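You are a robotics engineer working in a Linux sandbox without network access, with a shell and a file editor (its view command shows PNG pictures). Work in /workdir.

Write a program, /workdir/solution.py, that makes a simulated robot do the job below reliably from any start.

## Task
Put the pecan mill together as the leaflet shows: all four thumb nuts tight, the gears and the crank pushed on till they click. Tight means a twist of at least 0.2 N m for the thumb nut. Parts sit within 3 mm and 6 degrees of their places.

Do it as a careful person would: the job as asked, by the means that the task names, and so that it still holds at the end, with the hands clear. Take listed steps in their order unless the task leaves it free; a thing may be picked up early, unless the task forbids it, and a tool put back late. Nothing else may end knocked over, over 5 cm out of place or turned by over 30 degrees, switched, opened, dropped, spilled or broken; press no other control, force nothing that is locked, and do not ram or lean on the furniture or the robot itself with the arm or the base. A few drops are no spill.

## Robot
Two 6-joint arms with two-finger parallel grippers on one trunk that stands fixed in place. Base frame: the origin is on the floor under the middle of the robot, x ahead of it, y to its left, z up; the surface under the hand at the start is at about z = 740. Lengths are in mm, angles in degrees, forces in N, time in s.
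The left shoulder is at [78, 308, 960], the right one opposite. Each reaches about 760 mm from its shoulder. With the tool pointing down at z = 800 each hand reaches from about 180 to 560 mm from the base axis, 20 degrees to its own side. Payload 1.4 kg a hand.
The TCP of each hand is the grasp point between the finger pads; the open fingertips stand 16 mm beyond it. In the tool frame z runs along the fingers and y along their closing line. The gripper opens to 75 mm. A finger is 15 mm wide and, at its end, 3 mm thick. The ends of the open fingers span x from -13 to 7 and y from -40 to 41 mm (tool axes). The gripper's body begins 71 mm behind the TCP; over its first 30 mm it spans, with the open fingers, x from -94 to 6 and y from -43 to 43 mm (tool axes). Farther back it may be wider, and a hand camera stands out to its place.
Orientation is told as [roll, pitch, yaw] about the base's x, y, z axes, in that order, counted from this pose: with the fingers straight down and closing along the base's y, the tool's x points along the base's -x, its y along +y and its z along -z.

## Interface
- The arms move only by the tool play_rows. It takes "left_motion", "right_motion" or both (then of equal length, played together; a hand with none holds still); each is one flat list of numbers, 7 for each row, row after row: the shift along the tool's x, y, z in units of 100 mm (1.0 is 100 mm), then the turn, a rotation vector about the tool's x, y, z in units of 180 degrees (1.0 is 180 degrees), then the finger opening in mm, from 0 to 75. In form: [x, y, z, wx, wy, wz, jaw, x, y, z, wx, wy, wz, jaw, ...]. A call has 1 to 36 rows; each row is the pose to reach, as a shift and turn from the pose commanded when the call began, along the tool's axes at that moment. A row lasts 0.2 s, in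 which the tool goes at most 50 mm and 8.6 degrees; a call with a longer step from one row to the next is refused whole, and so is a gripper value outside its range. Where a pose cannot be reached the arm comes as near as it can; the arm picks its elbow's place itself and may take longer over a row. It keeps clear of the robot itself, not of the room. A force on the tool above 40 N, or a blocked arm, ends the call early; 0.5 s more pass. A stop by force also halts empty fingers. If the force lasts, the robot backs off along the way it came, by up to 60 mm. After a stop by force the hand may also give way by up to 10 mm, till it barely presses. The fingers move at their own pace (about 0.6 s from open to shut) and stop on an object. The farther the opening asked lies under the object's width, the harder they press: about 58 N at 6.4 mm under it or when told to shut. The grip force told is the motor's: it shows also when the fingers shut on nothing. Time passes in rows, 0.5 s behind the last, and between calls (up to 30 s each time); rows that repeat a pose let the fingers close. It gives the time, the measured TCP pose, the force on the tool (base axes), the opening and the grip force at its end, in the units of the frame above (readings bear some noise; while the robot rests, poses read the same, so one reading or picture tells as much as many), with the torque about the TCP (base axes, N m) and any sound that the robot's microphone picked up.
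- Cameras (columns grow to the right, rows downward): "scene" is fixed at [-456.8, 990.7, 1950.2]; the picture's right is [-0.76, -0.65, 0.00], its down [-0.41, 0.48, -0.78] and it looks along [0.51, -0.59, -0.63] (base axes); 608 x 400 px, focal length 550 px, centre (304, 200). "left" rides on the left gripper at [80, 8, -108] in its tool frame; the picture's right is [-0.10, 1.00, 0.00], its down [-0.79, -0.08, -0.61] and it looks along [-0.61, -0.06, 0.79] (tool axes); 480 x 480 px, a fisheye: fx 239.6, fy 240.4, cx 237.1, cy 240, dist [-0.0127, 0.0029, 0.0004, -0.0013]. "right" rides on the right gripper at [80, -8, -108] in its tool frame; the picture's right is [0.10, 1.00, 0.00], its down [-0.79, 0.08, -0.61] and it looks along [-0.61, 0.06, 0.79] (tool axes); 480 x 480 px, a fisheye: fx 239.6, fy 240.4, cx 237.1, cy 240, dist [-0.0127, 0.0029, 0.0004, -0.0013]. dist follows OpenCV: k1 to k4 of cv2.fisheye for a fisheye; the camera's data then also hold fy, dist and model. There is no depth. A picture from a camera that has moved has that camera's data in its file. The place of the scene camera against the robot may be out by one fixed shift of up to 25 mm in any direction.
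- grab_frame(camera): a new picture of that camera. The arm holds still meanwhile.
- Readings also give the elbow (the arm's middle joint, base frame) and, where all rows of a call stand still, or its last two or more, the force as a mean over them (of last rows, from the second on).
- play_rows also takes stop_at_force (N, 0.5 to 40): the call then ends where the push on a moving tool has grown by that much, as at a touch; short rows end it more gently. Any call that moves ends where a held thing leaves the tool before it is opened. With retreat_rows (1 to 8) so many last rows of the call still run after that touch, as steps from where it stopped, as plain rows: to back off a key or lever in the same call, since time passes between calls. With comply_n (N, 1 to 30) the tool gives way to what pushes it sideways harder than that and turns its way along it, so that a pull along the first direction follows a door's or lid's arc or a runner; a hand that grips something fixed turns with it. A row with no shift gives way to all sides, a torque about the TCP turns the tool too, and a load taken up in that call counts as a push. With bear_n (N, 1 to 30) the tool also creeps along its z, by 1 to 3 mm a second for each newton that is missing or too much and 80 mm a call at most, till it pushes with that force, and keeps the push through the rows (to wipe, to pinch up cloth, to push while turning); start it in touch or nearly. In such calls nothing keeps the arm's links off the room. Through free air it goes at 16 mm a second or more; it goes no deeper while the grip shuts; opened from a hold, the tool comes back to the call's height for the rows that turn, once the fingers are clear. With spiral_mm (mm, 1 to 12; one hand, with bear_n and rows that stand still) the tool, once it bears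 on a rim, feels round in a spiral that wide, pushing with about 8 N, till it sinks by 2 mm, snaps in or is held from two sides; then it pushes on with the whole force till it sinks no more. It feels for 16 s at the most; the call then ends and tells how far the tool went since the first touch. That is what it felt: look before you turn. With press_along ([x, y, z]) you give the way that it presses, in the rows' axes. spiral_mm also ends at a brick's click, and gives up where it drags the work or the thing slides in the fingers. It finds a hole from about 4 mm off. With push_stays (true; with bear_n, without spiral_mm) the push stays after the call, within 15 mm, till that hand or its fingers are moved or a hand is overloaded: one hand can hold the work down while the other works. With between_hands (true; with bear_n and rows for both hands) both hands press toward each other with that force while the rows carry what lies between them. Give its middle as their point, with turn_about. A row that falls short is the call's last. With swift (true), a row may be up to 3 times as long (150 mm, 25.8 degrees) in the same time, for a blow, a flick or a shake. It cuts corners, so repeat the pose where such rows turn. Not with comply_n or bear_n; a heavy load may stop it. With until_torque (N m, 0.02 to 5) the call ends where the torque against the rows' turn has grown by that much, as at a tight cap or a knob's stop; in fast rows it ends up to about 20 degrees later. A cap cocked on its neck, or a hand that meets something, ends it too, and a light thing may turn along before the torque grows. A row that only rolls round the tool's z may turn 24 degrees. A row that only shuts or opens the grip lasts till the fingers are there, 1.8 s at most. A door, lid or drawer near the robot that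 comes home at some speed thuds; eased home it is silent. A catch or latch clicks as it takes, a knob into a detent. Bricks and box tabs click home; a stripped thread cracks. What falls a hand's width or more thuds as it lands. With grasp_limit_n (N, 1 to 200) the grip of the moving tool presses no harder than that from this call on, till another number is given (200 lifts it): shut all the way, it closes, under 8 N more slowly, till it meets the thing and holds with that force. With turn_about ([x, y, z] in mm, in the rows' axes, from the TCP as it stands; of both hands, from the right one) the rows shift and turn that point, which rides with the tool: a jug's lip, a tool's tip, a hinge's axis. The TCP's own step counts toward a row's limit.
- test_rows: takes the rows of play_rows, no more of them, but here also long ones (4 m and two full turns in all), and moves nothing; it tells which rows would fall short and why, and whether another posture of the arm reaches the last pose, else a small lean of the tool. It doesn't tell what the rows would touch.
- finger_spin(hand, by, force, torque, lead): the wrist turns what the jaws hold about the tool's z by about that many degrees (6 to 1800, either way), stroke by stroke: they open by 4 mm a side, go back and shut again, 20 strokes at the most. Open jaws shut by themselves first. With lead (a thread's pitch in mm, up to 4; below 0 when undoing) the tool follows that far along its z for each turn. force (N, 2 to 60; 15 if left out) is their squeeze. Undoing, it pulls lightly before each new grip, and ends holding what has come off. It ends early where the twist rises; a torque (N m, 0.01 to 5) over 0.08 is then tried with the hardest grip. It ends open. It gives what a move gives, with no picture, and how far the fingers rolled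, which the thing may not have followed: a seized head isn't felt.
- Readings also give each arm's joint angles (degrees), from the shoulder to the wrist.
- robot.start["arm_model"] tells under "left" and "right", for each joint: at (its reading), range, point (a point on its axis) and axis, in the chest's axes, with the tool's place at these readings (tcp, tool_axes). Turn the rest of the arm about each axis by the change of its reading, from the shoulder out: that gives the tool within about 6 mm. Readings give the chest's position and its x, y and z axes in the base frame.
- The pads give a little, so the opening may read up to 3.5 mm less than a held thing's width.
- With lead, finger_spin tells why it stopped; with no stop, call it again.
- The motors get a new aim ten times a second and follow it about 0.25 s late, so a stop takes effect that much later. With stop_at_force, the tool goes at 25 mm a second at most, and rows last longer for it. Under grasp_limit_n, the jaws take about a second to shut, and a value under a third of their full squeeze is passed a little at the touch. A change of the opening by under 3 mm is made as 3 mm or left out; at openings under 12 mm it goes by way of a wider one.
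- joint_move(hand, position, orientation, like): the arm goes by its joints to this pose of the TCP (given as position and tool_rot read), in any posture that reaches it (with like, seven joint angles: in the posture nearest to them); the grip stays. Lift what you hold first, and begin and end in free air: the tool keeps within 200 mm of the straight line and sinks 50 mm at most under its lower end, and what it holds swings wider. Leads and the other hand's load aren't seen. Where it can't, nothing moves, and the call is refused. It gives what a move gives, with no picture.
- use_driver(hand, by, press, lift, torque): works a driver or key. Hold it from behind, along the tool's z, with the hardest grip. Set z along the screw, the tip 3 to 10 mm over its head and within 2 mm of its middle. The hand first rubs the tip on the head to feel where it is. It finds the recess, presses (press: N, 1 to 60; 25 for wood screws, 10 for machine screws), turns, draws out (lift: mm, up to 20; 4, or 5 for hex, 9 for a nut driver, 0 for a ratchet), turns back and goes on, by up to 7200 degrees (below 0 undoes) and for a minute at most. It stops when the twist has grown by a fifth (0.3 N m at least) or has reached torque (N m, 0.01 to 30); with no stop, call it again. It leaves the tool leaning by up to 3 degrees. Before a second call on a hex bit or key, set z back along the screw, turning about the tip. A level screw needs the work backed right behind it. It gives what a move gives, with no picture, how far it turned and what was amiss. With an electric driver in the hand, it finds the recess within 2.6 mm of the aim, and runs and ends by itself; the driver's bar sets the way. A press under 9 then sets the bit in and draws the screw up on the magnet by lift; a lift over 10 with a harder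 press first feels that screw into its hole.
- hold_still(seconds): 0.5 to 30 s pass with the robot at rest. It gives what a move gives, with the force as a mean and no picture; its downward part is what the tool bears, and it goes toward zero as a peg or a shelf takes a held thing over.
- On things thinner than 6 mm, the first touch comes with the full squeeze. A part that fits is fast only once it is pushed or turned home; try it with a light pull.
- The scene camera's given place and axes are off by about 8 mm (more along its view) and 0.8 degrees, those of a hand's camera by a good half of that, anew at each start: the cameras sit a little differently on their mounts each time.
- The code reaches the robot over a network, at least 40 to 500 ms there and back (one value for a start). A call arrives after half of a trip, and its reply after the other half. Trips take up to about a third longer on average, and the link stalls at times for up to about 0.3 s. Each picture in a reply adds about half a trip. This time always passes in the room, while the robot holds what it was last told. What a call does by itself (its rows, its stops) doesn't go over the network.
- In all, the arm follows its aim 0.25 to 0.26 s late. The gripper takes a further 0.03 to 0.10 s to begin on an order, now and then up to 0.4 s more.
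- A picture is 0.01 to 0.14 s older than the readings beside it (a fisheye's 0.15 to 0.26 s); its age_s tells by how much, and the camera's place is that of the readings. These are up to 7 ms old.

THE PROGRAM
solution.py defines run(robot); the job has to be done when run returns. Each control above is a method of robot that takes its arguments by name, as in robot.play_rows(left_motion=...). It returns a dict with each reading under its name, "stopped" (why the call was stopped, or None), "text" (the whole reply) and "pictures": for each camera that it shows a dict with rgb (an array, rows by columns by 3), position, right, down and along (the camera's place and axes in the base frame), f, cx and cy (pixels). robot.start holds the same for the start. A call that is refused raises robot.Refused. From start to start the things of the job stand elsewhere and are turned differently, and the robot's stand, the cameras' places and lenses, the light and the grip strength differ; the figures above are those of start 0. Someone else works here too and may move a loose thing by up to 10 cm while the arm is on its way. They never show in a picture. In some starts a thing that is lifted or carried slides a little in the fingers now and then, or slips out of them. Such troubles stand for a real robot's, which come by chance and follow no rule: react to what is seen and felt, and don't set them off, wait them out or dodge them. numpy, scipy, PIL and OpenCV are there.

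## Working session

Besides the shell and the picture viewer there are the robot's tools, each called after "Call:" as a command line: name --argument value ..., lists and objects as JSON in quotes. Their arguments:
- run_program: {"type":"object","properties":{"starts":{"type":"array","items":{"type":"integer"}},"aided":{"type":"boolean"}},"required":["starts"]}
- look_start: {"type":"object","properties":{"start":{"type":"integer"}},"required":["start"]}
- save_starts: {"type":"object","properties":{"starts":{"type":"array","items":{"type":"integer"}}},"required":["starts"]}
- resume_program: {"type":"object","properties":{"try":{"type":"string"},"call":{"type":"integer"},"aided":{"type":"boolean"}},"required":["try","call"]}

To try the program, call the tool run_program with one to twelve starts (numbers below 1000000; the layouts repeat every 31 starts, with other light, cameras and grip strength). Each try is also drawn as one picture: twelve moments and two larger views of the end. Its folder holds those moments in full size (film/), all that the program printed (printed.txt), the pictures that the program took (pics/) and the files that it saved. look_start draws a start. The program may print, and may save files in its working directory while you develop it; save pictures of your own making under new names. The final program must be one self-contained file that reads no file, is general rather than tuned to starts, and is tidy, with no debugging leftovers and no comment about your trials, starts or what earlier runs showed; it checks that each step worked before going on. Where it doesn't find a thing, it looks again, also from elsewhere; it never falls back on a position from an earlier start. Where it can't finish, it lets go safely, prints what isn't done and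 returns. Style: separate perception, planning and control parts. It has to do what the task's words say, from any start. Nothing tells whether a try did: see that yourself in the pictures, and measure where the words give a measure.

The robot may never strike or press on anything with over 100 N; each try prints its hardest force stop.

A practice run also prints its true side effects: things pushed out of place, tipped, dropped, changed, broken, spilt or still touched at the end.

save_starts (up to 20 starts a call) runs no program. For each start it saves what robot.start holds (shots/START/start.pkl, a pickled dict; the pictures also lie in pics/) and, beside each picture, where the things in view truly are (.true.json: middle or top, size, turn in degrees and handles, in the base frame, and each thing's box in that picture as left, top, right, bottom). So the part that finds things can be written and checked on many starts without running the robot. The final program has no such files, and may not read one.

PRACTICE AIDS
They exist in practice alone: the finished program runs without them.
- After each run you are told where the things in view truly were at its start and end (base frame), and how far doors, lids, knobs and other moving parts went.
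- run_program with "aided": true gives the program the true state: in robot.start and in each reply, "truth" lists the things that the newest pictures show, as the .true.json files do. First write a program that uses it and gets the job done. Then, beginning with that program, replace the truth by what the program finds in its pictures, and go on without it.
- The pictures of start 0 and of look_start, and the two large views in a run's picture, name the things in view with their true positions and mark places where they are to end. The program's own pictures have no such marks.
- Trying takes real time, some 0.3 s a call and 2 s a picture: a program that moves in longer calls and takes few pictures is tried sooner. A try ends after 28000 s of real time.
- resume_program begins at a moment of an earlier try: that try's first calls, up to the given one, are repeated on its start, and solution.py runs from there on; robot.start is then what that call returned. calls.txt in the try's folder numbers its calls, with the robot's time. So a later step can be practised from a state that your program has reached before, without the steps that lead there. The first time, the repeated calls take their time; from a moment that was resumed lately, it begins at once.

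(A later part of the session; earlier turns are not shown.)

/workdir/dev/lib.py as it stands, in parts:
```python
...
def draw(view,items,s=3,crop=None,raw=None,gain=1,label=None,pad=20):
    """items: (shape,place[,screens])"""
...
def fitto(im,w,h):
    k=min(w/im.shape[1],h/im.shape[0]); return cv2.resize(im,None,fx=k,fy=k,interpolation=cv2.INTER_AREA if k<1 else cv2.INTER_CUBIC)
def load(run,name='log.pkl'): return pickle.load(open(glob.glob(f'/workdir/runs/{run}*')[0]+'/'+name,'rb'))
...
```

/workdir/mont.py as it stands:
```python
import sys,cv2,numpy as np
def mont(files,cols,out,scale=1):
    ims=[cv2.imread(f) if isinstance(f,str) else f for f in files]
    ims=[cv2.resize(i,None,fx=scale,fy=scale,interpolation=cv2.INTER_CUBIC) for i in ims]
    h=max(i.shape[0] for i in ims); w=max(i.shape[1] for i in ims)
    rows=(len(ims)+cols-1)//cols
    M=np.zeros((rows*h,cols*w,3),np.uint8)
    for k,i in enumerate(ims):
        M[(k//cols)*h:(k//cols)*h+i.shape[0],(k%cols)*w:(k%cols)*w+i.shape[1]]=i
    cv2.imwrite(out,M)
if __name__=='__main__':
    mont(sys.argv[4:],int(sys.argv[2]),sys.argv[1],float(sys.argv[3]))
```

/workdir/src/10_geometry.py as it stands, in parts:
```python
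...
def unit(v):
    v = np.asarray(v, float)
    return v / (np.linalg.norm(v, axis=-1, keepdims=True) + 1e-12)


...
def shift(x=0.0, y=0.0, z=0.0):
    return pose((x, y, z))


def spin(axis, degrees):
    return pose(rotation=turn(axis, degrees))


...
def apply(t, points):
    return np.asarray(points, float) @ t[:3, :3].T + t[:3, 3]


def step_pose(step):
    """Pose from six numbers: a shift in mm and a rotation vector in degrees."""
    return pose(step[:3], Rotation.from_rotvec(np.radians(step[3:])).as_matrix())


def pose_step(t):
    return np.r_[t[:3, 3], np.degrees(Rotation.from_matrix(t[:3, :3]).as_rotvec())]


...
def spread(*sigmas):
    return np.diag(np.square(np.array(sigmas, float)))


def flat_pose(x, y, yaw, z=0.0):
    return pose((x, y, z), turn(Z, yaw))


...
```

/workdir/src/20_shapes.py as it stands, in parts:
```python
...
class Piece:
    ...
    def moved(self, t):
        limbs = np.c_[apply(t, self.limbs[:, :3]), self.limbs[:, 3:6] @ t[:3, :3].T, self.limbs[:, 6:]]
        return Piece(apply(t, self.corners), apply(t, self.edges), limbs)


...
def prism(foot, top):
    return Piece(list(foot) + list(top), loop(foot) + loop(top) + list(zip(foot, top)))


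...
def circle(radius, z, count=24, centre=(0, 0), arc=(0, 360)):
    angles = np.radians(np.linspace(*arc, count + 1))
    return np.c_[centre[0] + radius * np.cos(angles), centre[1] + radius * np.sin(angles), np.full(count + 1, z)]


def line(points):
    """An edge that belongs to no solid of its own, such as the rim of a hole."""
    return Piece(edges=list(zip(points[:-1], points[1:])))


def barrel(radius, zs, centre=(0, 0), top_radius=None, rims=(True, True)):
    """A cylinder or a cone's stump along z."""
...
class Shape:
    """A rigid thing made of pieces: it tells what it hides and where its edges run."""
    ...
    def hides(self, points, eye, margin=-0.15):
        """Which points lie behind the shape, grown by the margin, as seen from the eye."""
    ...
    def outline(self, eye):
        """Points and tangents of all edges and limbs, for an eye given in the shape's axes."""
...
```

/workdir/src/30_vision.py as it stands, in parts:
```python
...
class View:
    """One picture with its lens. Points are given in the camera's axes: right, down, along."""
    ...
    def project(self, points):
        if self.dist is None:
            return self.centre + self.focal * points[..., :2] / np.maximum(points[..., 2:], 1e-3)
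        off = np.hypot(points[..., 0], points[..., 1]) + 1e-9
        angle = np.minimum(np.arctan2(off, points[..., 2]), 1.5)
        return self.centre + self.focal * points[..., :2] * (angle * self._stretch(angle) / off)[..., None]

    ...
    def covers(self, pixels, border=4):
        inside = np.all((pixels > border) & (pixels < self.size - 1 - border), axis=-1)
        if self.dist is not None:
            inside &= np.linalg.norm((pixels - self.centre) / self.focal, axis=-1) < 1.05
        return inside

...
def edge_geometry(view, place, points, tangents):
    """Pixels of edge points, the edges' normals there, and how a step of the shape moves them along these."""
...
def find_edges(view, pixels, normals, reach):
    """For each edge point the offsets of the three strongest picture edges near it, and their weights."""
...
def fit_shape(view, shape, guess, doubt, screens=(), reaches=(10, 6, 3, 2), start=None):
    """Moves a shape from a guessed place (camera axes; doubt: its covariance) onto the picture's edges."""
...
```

View /workdir/v/a.png

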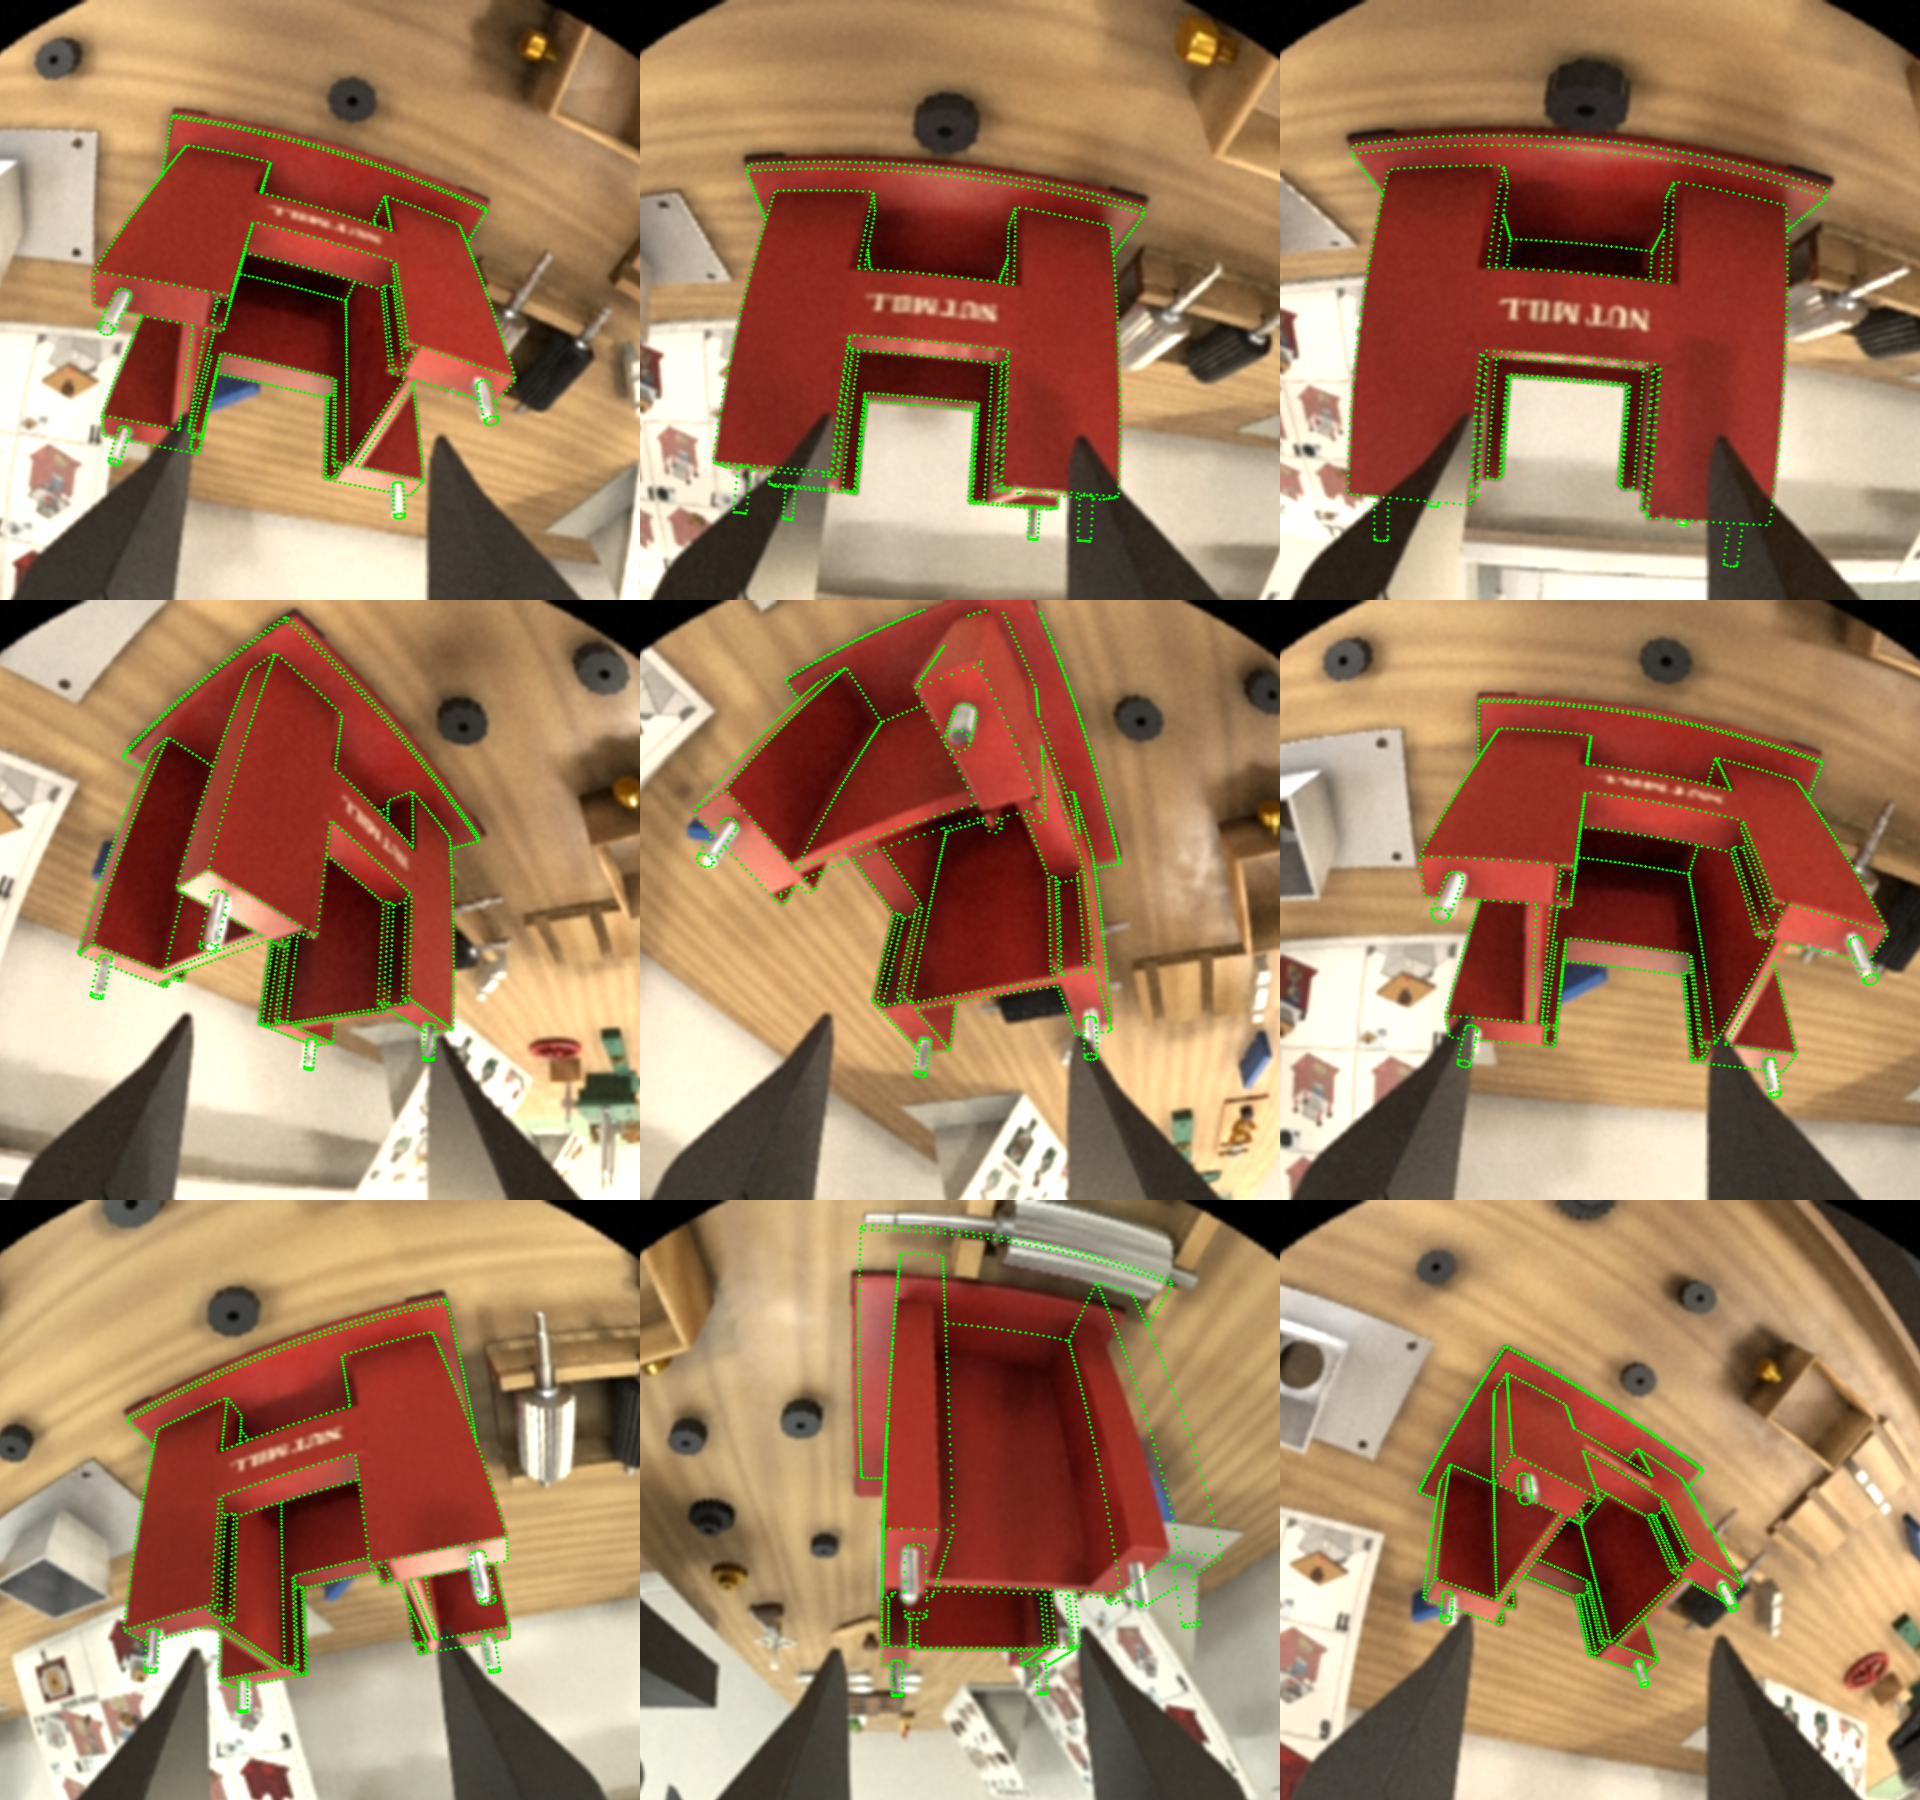

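```bash
cd /workdir; cat >> dev/lib.py <<'E'
def dims(build,P,views,places,free,doubt=None,rounds=(4,3,2,2),screens=None,sig=2.0,guesses=None,verbose=True):
    """Joint fit of model dimensions and per-view places."""
    P=dict(P); P0=dict(P); places=list(places); guesses=guesses or list(places); doubt=spread(20,20,20,5,5,5) if doubt is None else doubt
    n=len(free); m=len(views)
    for reach in rounds:
        S=Shape(build(P)); pert=[]
        for k in free:
            Q=dict(P); Q[k]+=0.01; pcs=build(Q); pert.append((np.vstack([p.edges for p in pcs]),np.vstack([p.limbs for p in pcs])))
        data=[]
        for i,v in enumerate(views):
            eye=inv(places[i])[:3,3]; pts,tg=S.outline(eye); dp=[]
            for E_,L_ in pert:
                T=object.__new__(Shape); T.limbs=L_ if L_.shape==S.limbs.shape else S.limbs; E_=E_ if E_.shape==S.edges.shape else S.edges
                T.points=E_[S.index,0]+(E_[S.index,1]-E_[S.index,0])*S.share[:,None]; T.tangents=S.tangents
                q=T.outline(eye)[0]; dp.append((q-pts)/0.01 if q.shape==pts.shape else 0*pts)
            keep=v.covers(v.project(apply(places[i],pts)))&~S.hides(pts,eye)&(abs(np.sum(unit(pts-eye)*tg,1))<.97)
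            for sc,at,mg in (screens[i] if screens else ()):
                keep&=~sc.hides(apply(inv(at)@places[i],pts),inv(at)[:3,3],mg)
            px,nr,rt=edge_geometry(v,places[i],pts[keep],tg[keep]); off,w=find_edges(v,px,nr,reach)
            J=np.zeros((keep.sum(),n+6*m)); J[:,n+6*i:n+6*i+6]=rt
            for k in range(n): J[:,k]=np.sum(rt[:,:3]*dp[k][keep],1)
            data.append((J,off,w))
        J,off,w=[np.vstack(x) for x in zip(*data)]
        pr=np.zeros((n+6*m,)*2); dr=np.zeros(n+6*m); pr[:n,:n]=np.eye(n)/sig**2; dr[:n]=[P[k]-P0[k] for k in free]
        for i in range(m):
            s=slice(n+6*i,n+6*i+6); pr[s,s]=np.linalg.inv(doubt if np.ndim(doubt)==2 else doubt[i]); dr[s]=pose_step(inv(guesses[i])@places[i])
        st=np.zeros(n+6*m)
        for width in np.geomspace(.5*reach,.6,8):
            ms=off-(J@st)[:,None]; vo=w*np.exp(-.5*(ms/width)**2); vo/=vo.sum(1,keepdims=True)+.2
            H=J.T@(J*vo.sum(1)[:,None])/width**2*.3
            st+=np.linalg.solve(H+pr,J.T@(vo*ms).sum(1)/width**2*.3-pr@(dr+st))
        for k,name in enumerate(free): P[name]+=st[k]
        places=[places[i]@step_pose(st[n+6*i:n+6*i+6]) for i in range(m)]
    sd=np.sqrt(np.diag(np.linalg.inv(H+pr)))
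    if verbose: print(' '.join(f'{k}={P[k]:.2f}({sd[i]:.2f})' for i,k in enumerate(free)),' rms',np.sqrt((vo*ms**2).sum()/vo.sum()).round(2))
    return P,places
E
cat > dev/m2.py <<'E'
from lib import *
import m1
L=load('007')[:6]+load('006')[22:24]+load('006')[4:5]; pl=pickle.load(open('dev/m1.pkl','rb'))
V=[View(l['pic']) for l in L]
def frame(P):
    g=type('o',(),P); pc=[box((-g.bx,g.bx),(-g.by,g.by),(g.b0,g.b1))]
    for i in (1,-1):
        pc.append(box((i*g.web0,i*g.web1),(-g.wi,g.wi),(g.b1,g.webtop)))
        for j in (1,-1):
            pc+=[box((i*g.gx,i*g.wx),(j*g.wi,j*g.wy),(g.b1,g.top)),box((i*g.win,i*g.gx),(j*g.g0,j*g.wy),(g.sill,g.top)),box((i*g.win,i*g.gx),(j*g.wi,j*g.g1),(g.sill,g.top)),barrel(g.sr,(g.top,g.stop),(i*g.sx,j*g.sy))]
            pc.append(box((i*g.fx0,i*g.fx),(j*g.fy0,j*g.fy),(0,g.b0)))
        pc.append(box((i*g.dx,i*g.gx),(-g.wy,-g.wi),(g.b1,g.d1)))
    pc+=[box((-g.gx,g.gx),(-g.wy,-g.wi),(g.d1,g.sill)),box((-g.gx,g.gx),(g.wi,g.wy),(g.b1,g.sill))]
    return pc
P=dict(m1.P,b0=1,b1=5,fx0=81,fx=101,fy0=51,fy=71,sill=88.5)
S=Shape(frame(P)); W=flat_pose(454,3,-91,740)
g=inv(V[7].told)@W; pl[7]=fit_shape(V[7],S,g,spread(10,10,10,3,3,3),reaches=(12,10,6,4,3,2),start=inv(V[7].told@shift(-3,-9,-7))@W).place
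P,pl=dims(frame,P,V,pl,[k for k in P if k not in('fx','fy','fx0','fy0','wx')],rounds=(4,3,3,2,2,2))
S=Shape(frame(P))
ims=[draw(V[i],[(S,pl[i])],5,c,gain=1.6,raw=L[i]['pic']['rgb']) for i,c in ((4,(150,50,330,230)),(5,(160,80,340,260)),(2,(150,50,330,230)),(7,(180,20,360,200)))]
mont(ims,2,'v/a.png'); pickle.dump((P,pl),open('dev/m2.pkl','wb'))
for v,p in zip(V,pl): print(pose_step(inv(v.told)@W@inv(p)))
E
python3 dev/m2.py
```

```text
bx=100.18(0.08) by=76.02(0.09) b0=4.64(0.32) b1=5.06(0.31) wy=52.98(0.06) wi=35.11(0.05) top=148.57(0.32) win=34.63(0.04) gx=41.62(0.09) g0=52.43(0.10) g1=38.67(0.10) sill=88.42(0.31) d1=54.63(0.33) dx=40.14(0.09) web0=44.23(0.06) web1=50.10(0.07) webtop=148.58(0.33) sx=74.53(0.08) sy=44.23(0.08) sr=2.58(0.05) stop=167.68(0.33)  rms 0.48
[ 4.34 -4.62 -6.28 -1.    0.18 -0.9 ]
[  4.06   0.35 -10.34  -0.41   0.04  -0.74]
[ 2.88  2.8  -9.81 -0.07 -0.2  -1.06]
[ 9.38 -0.06 -4.42 -0.88 -0.32 -1.81]
[ 7.69  0.14 -1.96 -0.29 -0.71 -1.57]
[ 2.23 -3.98 -6.41 -1.14  0.23 -0.57]
[-2.75 -6.56 -8.43  1.39  2.02 -0.71]
[-9.53 -5.41 -8.12  0.49  1.21 -2.44]
[ 5.78 -6.44 -2.9  -0.92 -0.1  -1.57]
```

View /workdir/v/a.png

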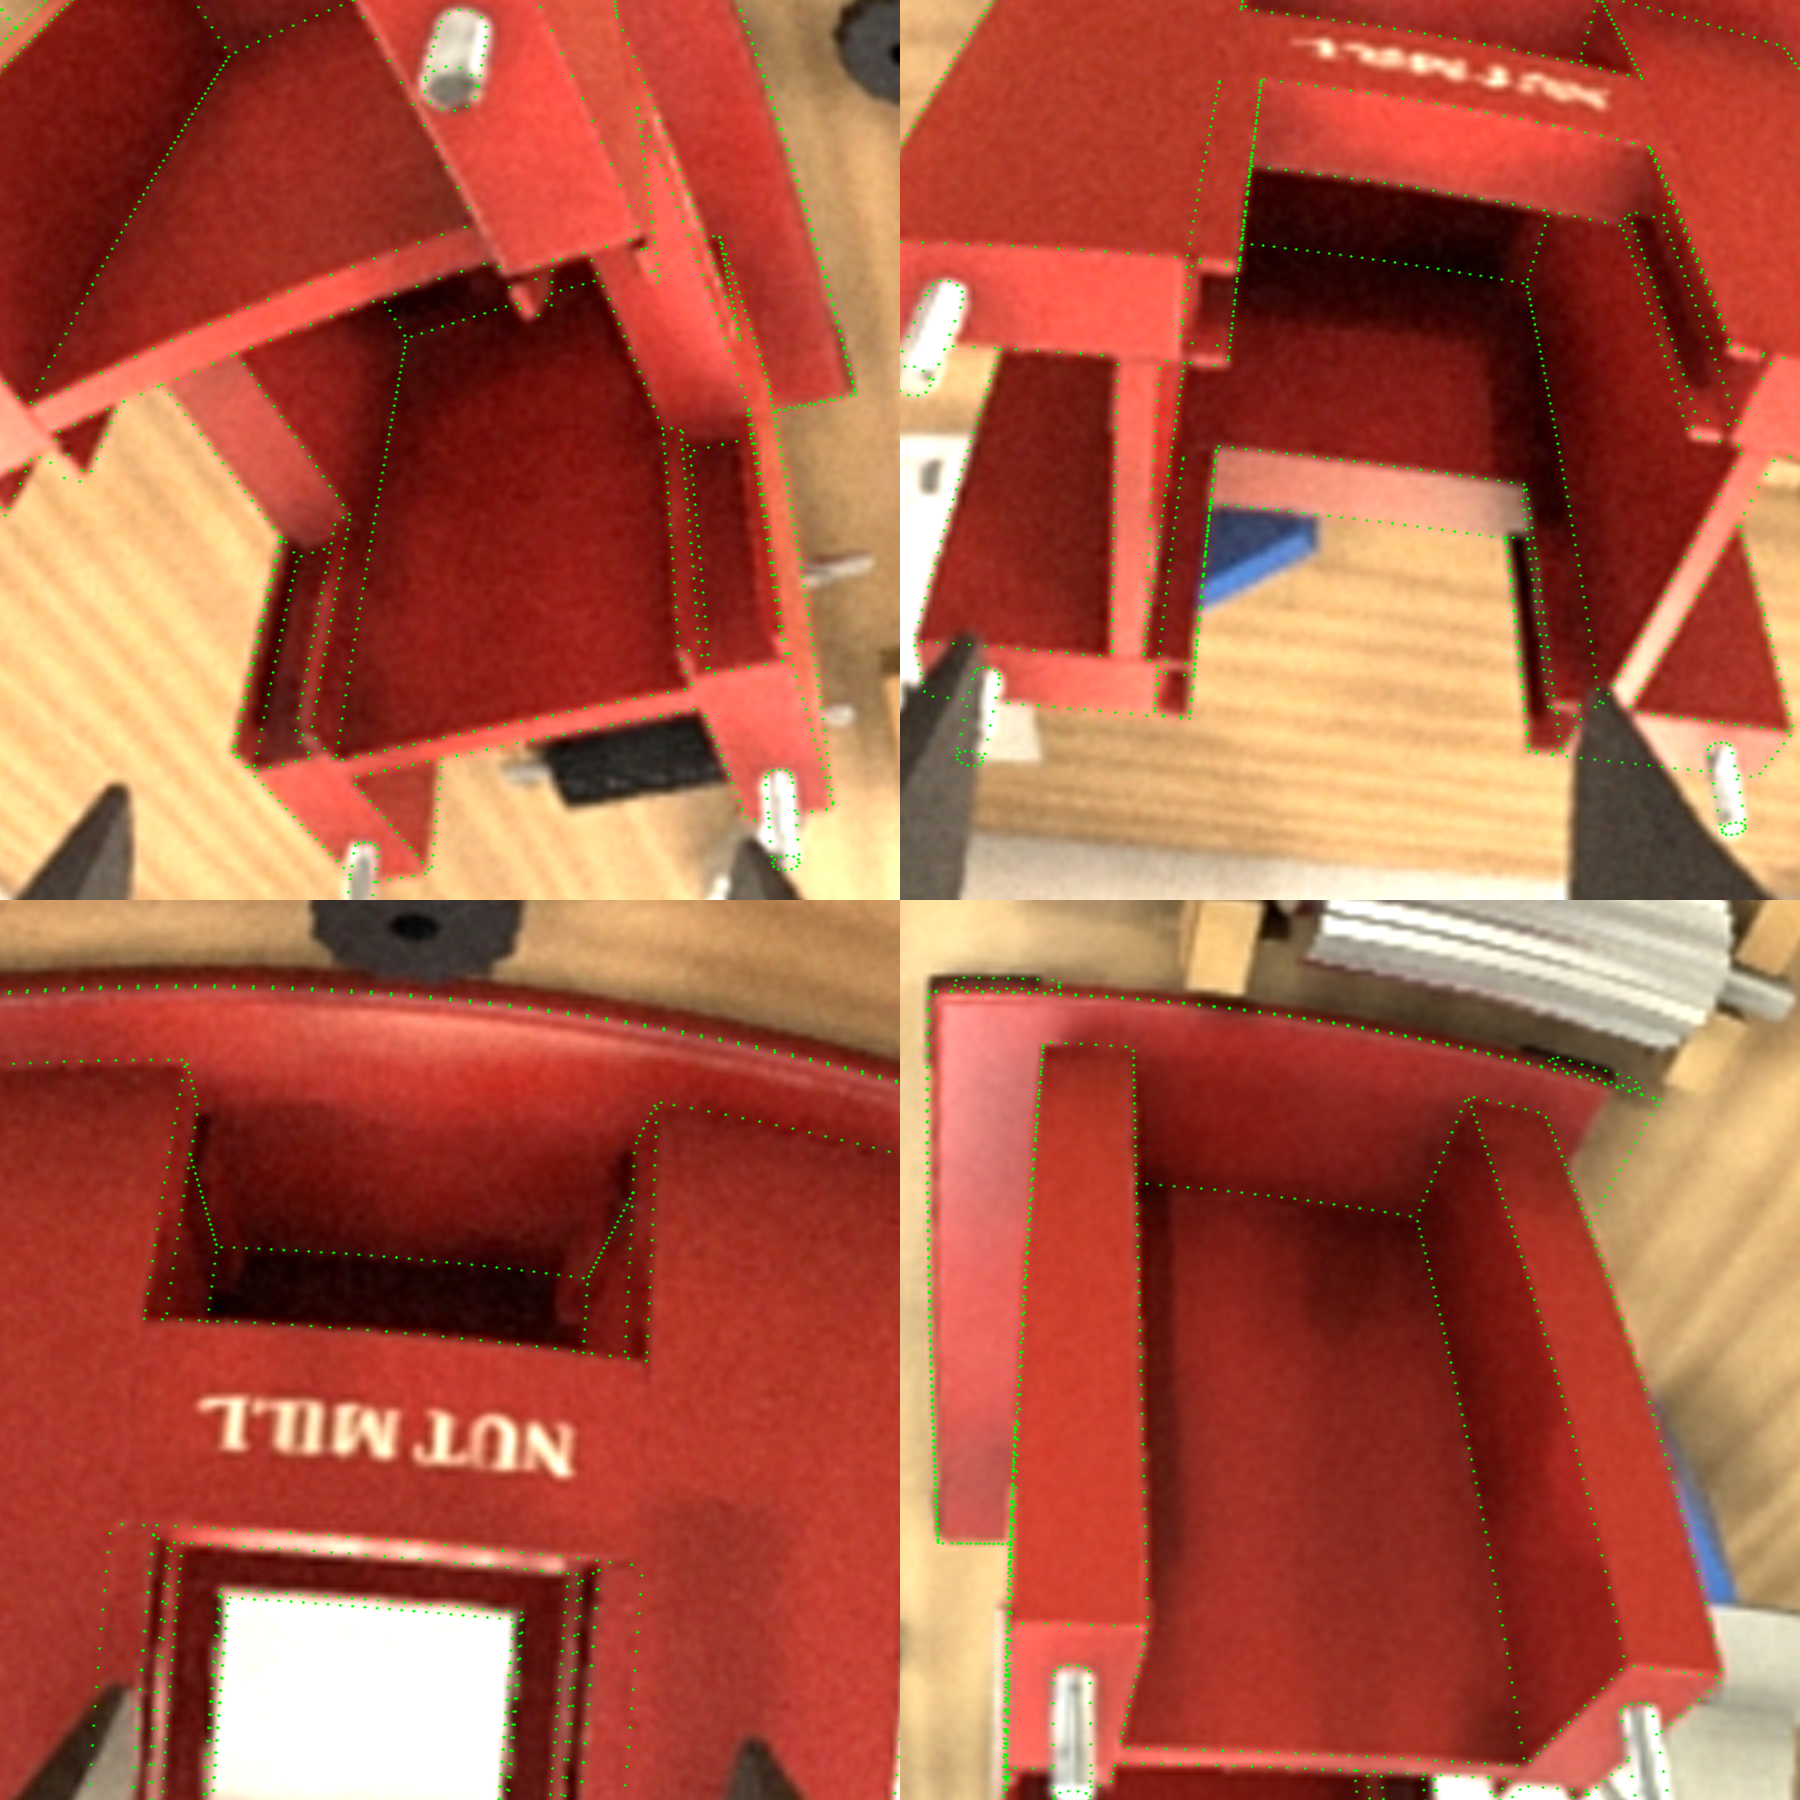

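```bash
cd /workdir; cat > dev/m3.py <<'E'
from lib import *
A=load('006');B=load('007')
def G(P): return type('o',(),P)
LIE=spin(X,90)   # local z -> -y
def notch(g,z,sgn):
    out=[]
    for i in (1,-1):
        for j in (1,-1):
            c=circle(g.nr,0,6,arc=(0,180*sgn)); out.append(line(np.c_[i*g.nx+c[:,0],np.full(7,j*g.t),z+c[:,1]]))
        for k in (1,-1): out.append(line(np.array([(i*g.nx+k*g.nr,-g.t,z),(i*g.nx+k*g.nr,g.t,z)])))
    return out
def white(P): g=G(P); return [box((-g.l,g.l),(-g.t,g.t),(0,g.h))]+notch(g,g.h,-1)
def blue(P): g=G(P); return [box((-g.l,g.l),(-g.t,g.t),(0,g.h))]+notch(g,0,1)
def cbox(P):
    g=G(P); return [box((-g.w,g.w),(g.y0,g.y1),(0,g.fl)),box((-g.w,-g.w+g.t),(g.y0,g.y1),(g.fl,g.h)),box((g.w-g.t,g.w),(g.y0,g.y1),(g.fl,g.h)),box((-g.w+g.t,g.w-g.t),(g.y1-g.t,g.y1),(g.fl,g.h)),box((-g.w+g.t,g.w-g.t),(g.y0,g.y0+g.tf),(g.fl,g.h)),
      barrel(g.r0,(-g.y0,g.k0),(0,g.kz)).moved(LIE),barrel(g.r1,(g.k0,g.k1),(0,g.kz)).moved(LIE)]
def hopper(P):
    g=G(P); pc=[box((-g.l,g.l),(-g.w,g.w),(0,g.t)),line(circle(g.hr,g.t))]
    for k in range(4):
        f=lambda a,z:[(-a,-a,z),(a,-a,z),(a-g.wt,-a+g.wt,z),(-a+g.wt,-a+g.wt,z)]
        pc.append(prism(np.array(f(g.a0,g.t)),np.array(f(g.a1,g.h))).moved(spin(Z,90*k)))
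    return pc+[line(circle(g.r,g.t,12,(i*g.sx,j*g.sy))) for i in (1,-1) for j in (1,-1)]
def lid(P): g=G(P); return [box((-g.a,g.a),(-g.a,g.a),(g.z0,g.z1)),barrel(g.r0,(g.z1,g.z2)),barrel(g.r1,(g.z2,g.z3))]
def guard(P):
    g=G(P); pc=[barrel(g.r0,(g.t,g.z1)),barrel(g.r1,(g.z1,g.z2))]
    for R_ in (spin(Z,0),spin(Z,90)):
        pc+=[box((-g.a,g.a),ys,(0,g.t)).moved(R_) for ys in ((-g.a,-g.b),(-g.c,g.c),(g.b,g.a))]
    return pc
def gear(P): g=G(P); return [barrel(g.r,(0,g.t)),barrel(g.hub,(g.t,g.h)),line(circle(g.bore,g.h,12))]
def nut(P): g=G(P); return [barrel(g.r,(g.z0,g.h)),line(circle(g.bore,g.h,12))]
def roller(P):
    g=G(P); return [p.moved(LIE) for p in [barrel(g.r,(-g.b,g.b)),barrel(g.s,(-g.e0,-g.b)),barrel(g.cr,(g.b,g.c)),barrel(g.s,(g.c,g.e1)),barrel(g.s2,(g.e1,g.e2))]+([barrel(g.s3,(g.e2,g.e3))] if 'e3' in P else [])]
def crank(P):
    g=G(P); return [barrel(g.r,(0,g.h)),box((-g.aw,g.aw),(-g.al,0),(g.a0,g.a1)),barrel(g.h0,(g.a1,g.zm),(0,-g.L),g.h1,rims=(True,False)),barrel(g.h1,(g.zm,g.zt),(0,-g.L),g.h2,rims=(False,True))]
M={'white':(white,dict(l=39,t=5,h=25,nx=19,nr=5.5),[A[27],A[28],A[26]],flat_pose(465,313,-129,740),['l']),
'blue':(blue,dict(l=39,t=5,h=34.5,nx=19,nr=5.5),[A[29],A[30]],flat_pose(269,410,76,740),['l']),
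'box':(cbox,dict(w=35.5,y0=-38,y1=58,fl=3,t=3,tf=5,h=44,r0=4,r1=8,k0=47,k1=58,kz=22),[A[32],A[33],A[2],A[4],A[5],B[4]],flat_pose(273,127,6,740),['w','y1']),
'hopper':(hopper,dict(l=88,w=53,t=2,hr=20,wt=2,a0=27,a1=38,h=60,r=4,sx=75,sy=44),[B[6],B[7],B[8],A[0]],flat_pose(455,-232,-91,740),['l']),
'lid':(lid,dict(a=41,z0=6,z1=11,r0=6,r1=11,z2=22,z3=36),[B[9],B[10]],flat_pose(390,-427,43,740),['a','z3']),
'guard':(guard,dict(a=25,b=21,c=2,t=3,r0=3,r1=7,z1=25,z2=45),[B[11],B[12],B[14]],flat_pose(237,-489,124,740),['a']),
'gear':(gear,dict(r=19,t=8,hub=10,h=20,bore=4),[B[16],B[17],A[18],A[11]],flat_pose(236,-236,0,740),[]),
'nut':(nut,dict(r=13,z0=4,h=17,bore=3),[B[0],B[1],B[2],B[3],A[21],A[22]],flat_pose(352,1,0,740),[]),
'black':(roller,dict(r=18,b=31,s=5,e0=52,cr=8,c=34,e1=56,s2=4,e2=74),[A[24],A[25],A[26],A[27],A[22]],flat_pose(471,215,-90,769)@shift(0,11,0),['r']),
'silver':(roller,dict(r=18,b=31,s=5,e0=52,cr=8,c=34,e1=56,s2=4,e2=76,s3=3,e3=91),[A[24],A[25],A[22],A[23]],flat_pose(463,147,-90,769)@shift(0,19.5,0),['r']),
'crank':(crank,dict(r=11,h=16,aw=6,al=66,a0=0,a1=4,h0=5,h1=9,h2=7,zm=28,zt=46,L=60),[B[13],B[14],B[15]],None,[])}
if __name__=='__main__':
    ims=[];res={}
    for name in sys.argv[1:]:
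        build,P,L,W,fixed=M[name]; S=Shape(build(P),2); V=[View(l['pic']) for l in L]; pl=[]; gs=[]
        if W is None:
            W=flat_pose(263,-364,158+90,751)@spin(X,90)@spin(Z,-90)@shift(0,28,-23)
            W=max([flat_pose(263,-364,a,751)@spin(X,90)@spin(Z,b)@shift(0,28,-23) for a in (158-90,158+90) for b in(90,-90)],key=lambda W:fit_shape(V[0],S,inv(V[0].told)@W,spread(15,15,15,5,5,5),reaches=(20,12,8,4,2)).score)
        for v in V:
            g=inv(v.told)@W; best=None
            for dx in range(-18,19,6):
                for dy in range(-18,19,6):
                    f=fit_shape(v,S,shift(0,0,-6)@g,spread(12,12,12,2,2,2) ,reaches=(6,3,2),start=shift(dx,dy,-6)@g)
                    if best is None or f.score>best.score: best=f
            pl.append(best.place); gs.append(shift(0,0,-6)@g)
        P,pl=dims(build,P,V,pl,[k for k in P if k not in fixed],rounds=(5,4,3,2,2),doubt=spread(10,10,10,2,2,2),guesses=gs); S=Shape(build(P),2)
        print(name,[pose_step(inv(v.told)@W@inv(p))[:3].round() for v,p in zip(V,pl)])
        ims+=[fitto(draw(v,[(S,p)],5,'auto',raw=l['pic']['rgb'],gain=1.2,pad=8,label=name),470,400) for v,p,l in list(zip(V,pl,L))[:4]]
    mont(ims,4,'v/a.png')
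E
time python3 dev/m3.py white blue box hopper lid guard
```

```text
t=4.97(0.09) h=24.27(0.28) nx=20.12(0.14) nr=5.65(0.11)  rms 0.32
white [array([-7., -1., -3.]), array([-6., -0., -3.]), array([-7., -5., -6.])]
t=4.92(0.07) h=34.24(0.71) nx=19.98(0.35) nr=5.62(0.32)  rms 0.15
blue [array([-6.,  2., -2.]), array([-10.,  -2.,  -2.])]
y0=-40.67(0.26) fl=1.23(0.33) t=3.21(0.08) tf=0.03(0.16) h=41.29(0.34) r0=3.22(0.33) r1=7.52(0.19) k0=50.34(0.38) k1=58.56(0.39) kz=20.90(0.44)  rms 0.54
box [array([-5., -3., -6.]), array([ -8., -12., -10.]), array([-3., -6., -4.]), array([ -7., -14.,   3.]), array([-7., -9.,  5.]), array([  1., -12.,   0.])]
w=52.97(0.08) t=0.07(0.13) hr=19.66(0.16) wt=3.20(0.08) a0=28.98(0.09) a1=39.09(0.07) h=55.35(0.15) r=3.58(0.11) sx=74.07(0.15) sy=43.95(0.15)  rms 0.36
hopper [array([ 1., -4.,  3.]), array([ 0., -3., -1.]), array([-0., -2., -2.]), array([ 3., -5.,  0.])]
z0=8.81(0.48) z1=13.04(0.38) r0=6.41(0.29) r1=12.09(0.10) z2=25.12(0.40)  rms 0.36
lid [array([-2.,  2., -3.]), array([-2.,  6., -5.])]
b=20.94(0.07) c=2.10(0.07) t=0.04(0.13) r0=2.84(0.21) r1=6.81(0.11) z1=23.30(0.46) z2=40.41(0.31)  rms 0.32
guard [array([-4., -2.,  5.]), array([-4., -2., -1.]), array([-3., -0.,  2.])]
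real	0m10.024s
user	0m10.715s
sys	0m0.083s
```

View /workdir/v/a.png

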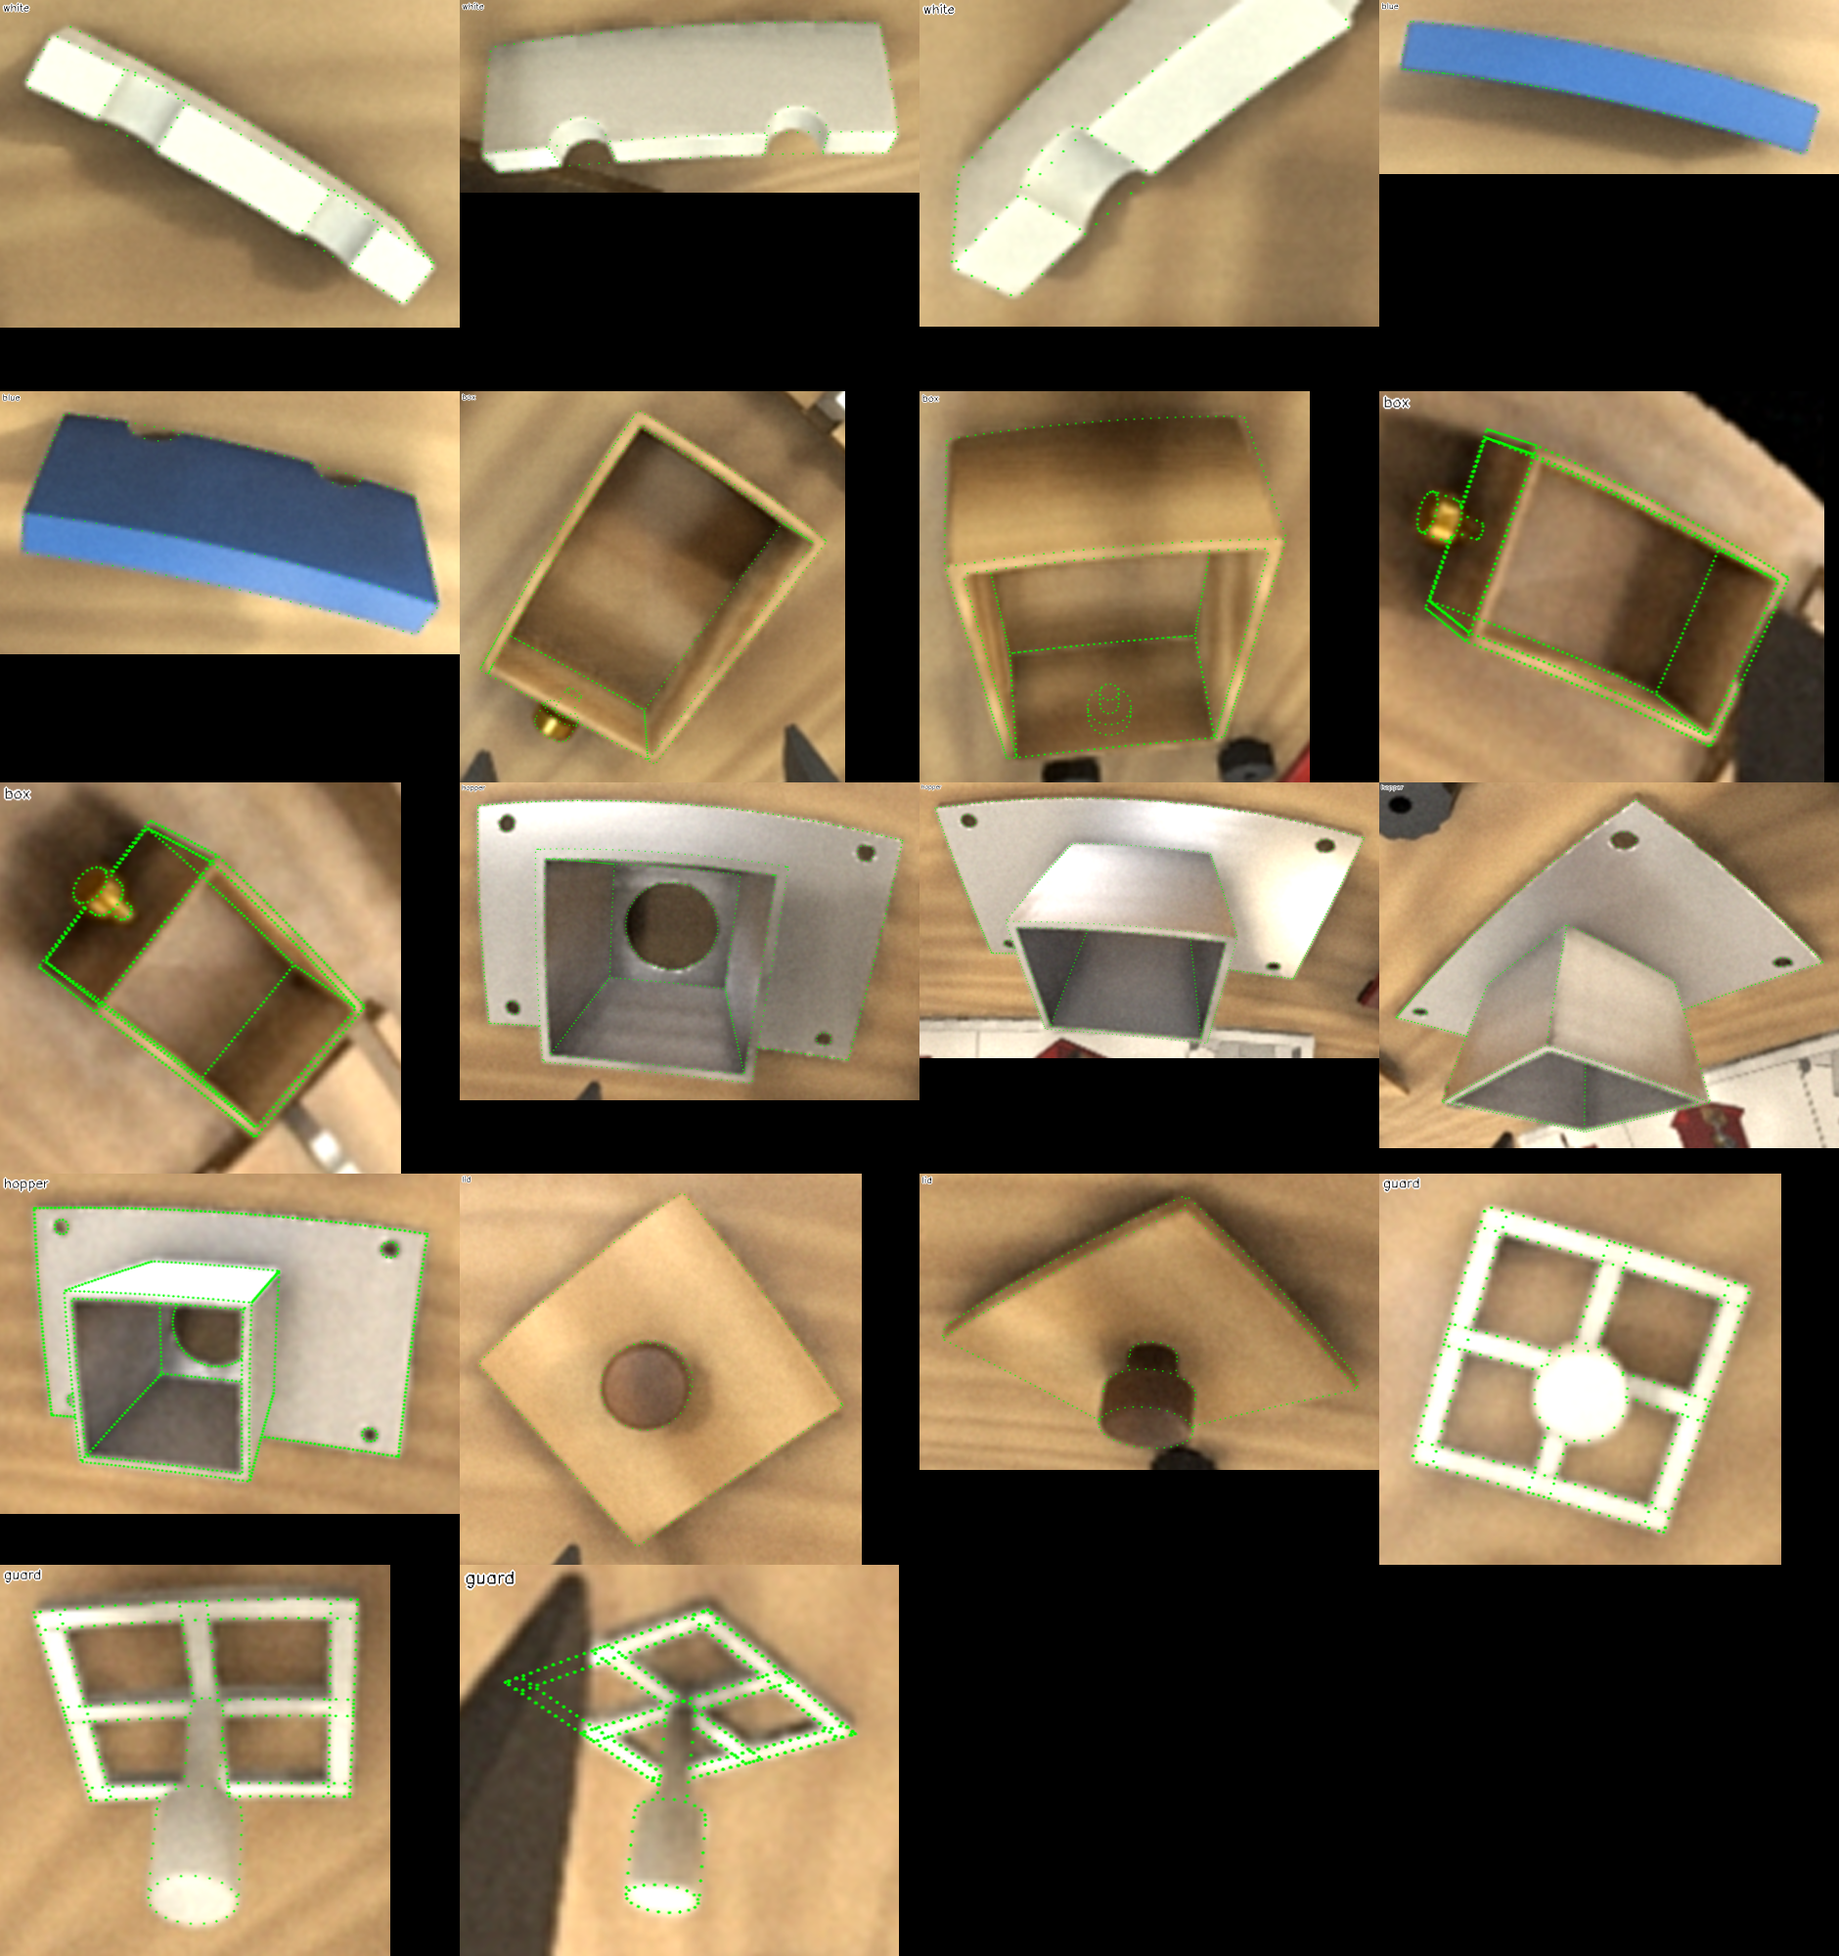

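```bash
cd /workdir; sed -i "s/\[A\[0\]\]//; s/\[B\[16\],B\[17\],A\[18\],A\[11\]\]/[B[16],B[17]]/; s/pad=8,label=name),470,400)/pad=8,label=name),400,330)/; s/mont(ims,4/mont(ims,5/" dev/m3.py; python3 dev/m3.py gear nut black silver crank
```

```text
r=19.16(0.23) t=9.25(0.63) hub=9.86(0.30) h=20.23(0.74) bore=3.87(0.16)  rms 0.48
gear [array([-9.,  5., 12.]), array([-3.,  4.,  9.])]
r=12.81(0.23) z0=4.98(1.41) h=16.48(1.37) bore=2.74(0.16)  rms 0.33
nut [array([ 3.,  2., 13.]), array([ 2., -2., -1.]), array([ 0., -3., -3.]), array([ 2., -1.,  3.]), array([-3.,  2.,  7.]), array([  3., -12.,  -2.])]
b=32.43(0.18) s=3.96(0.12) e0=52.77(0.53) cr=7.37(0.19) c=35.65(0.22) e1=55.23(0.36) s2=3.67(0.13) e2=71.21(0.37)  rms 0.5
black [array([ 5.,  3., -4.]), array([-2., -1., -1.]), array([-4., -4., -4.]), array([17.,  9.,  3.]), array([ -9.,   4., -15.])]
b=34.29(0.32) s=2.82(0.15) e0=52.32(1.03) cr=7.67(0.19) c=35.12(0.40) e1=57.56(0.53) s2=2.35(0.15) e2=77.53(0.54) s3=1.86(0.17) e3=90.75(0.59)  rms 0.5
silver [array([  1.,  -0., -12.]), array([ -0.,   2., -10.]), array([-5., -2., -6.]), array([-2.,  9., 22.])]
r=11.17(0.52) h=16.62(0.52) aw=5.80(1.35) al=65.62(1.82) a0=0.54(0.51) a1=4.80(0.47) h0=4.73(0.39) h1=7.50(0.30) h2=6.41(0.39) zm=28.04(1.64) zt=45.66(1.04) L=60.28(1.32)  rms 0.55
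crank [array([-9.,  0.,  6.]), array([15., -3., 10.]), array([-7., -1.,  3.])]
```

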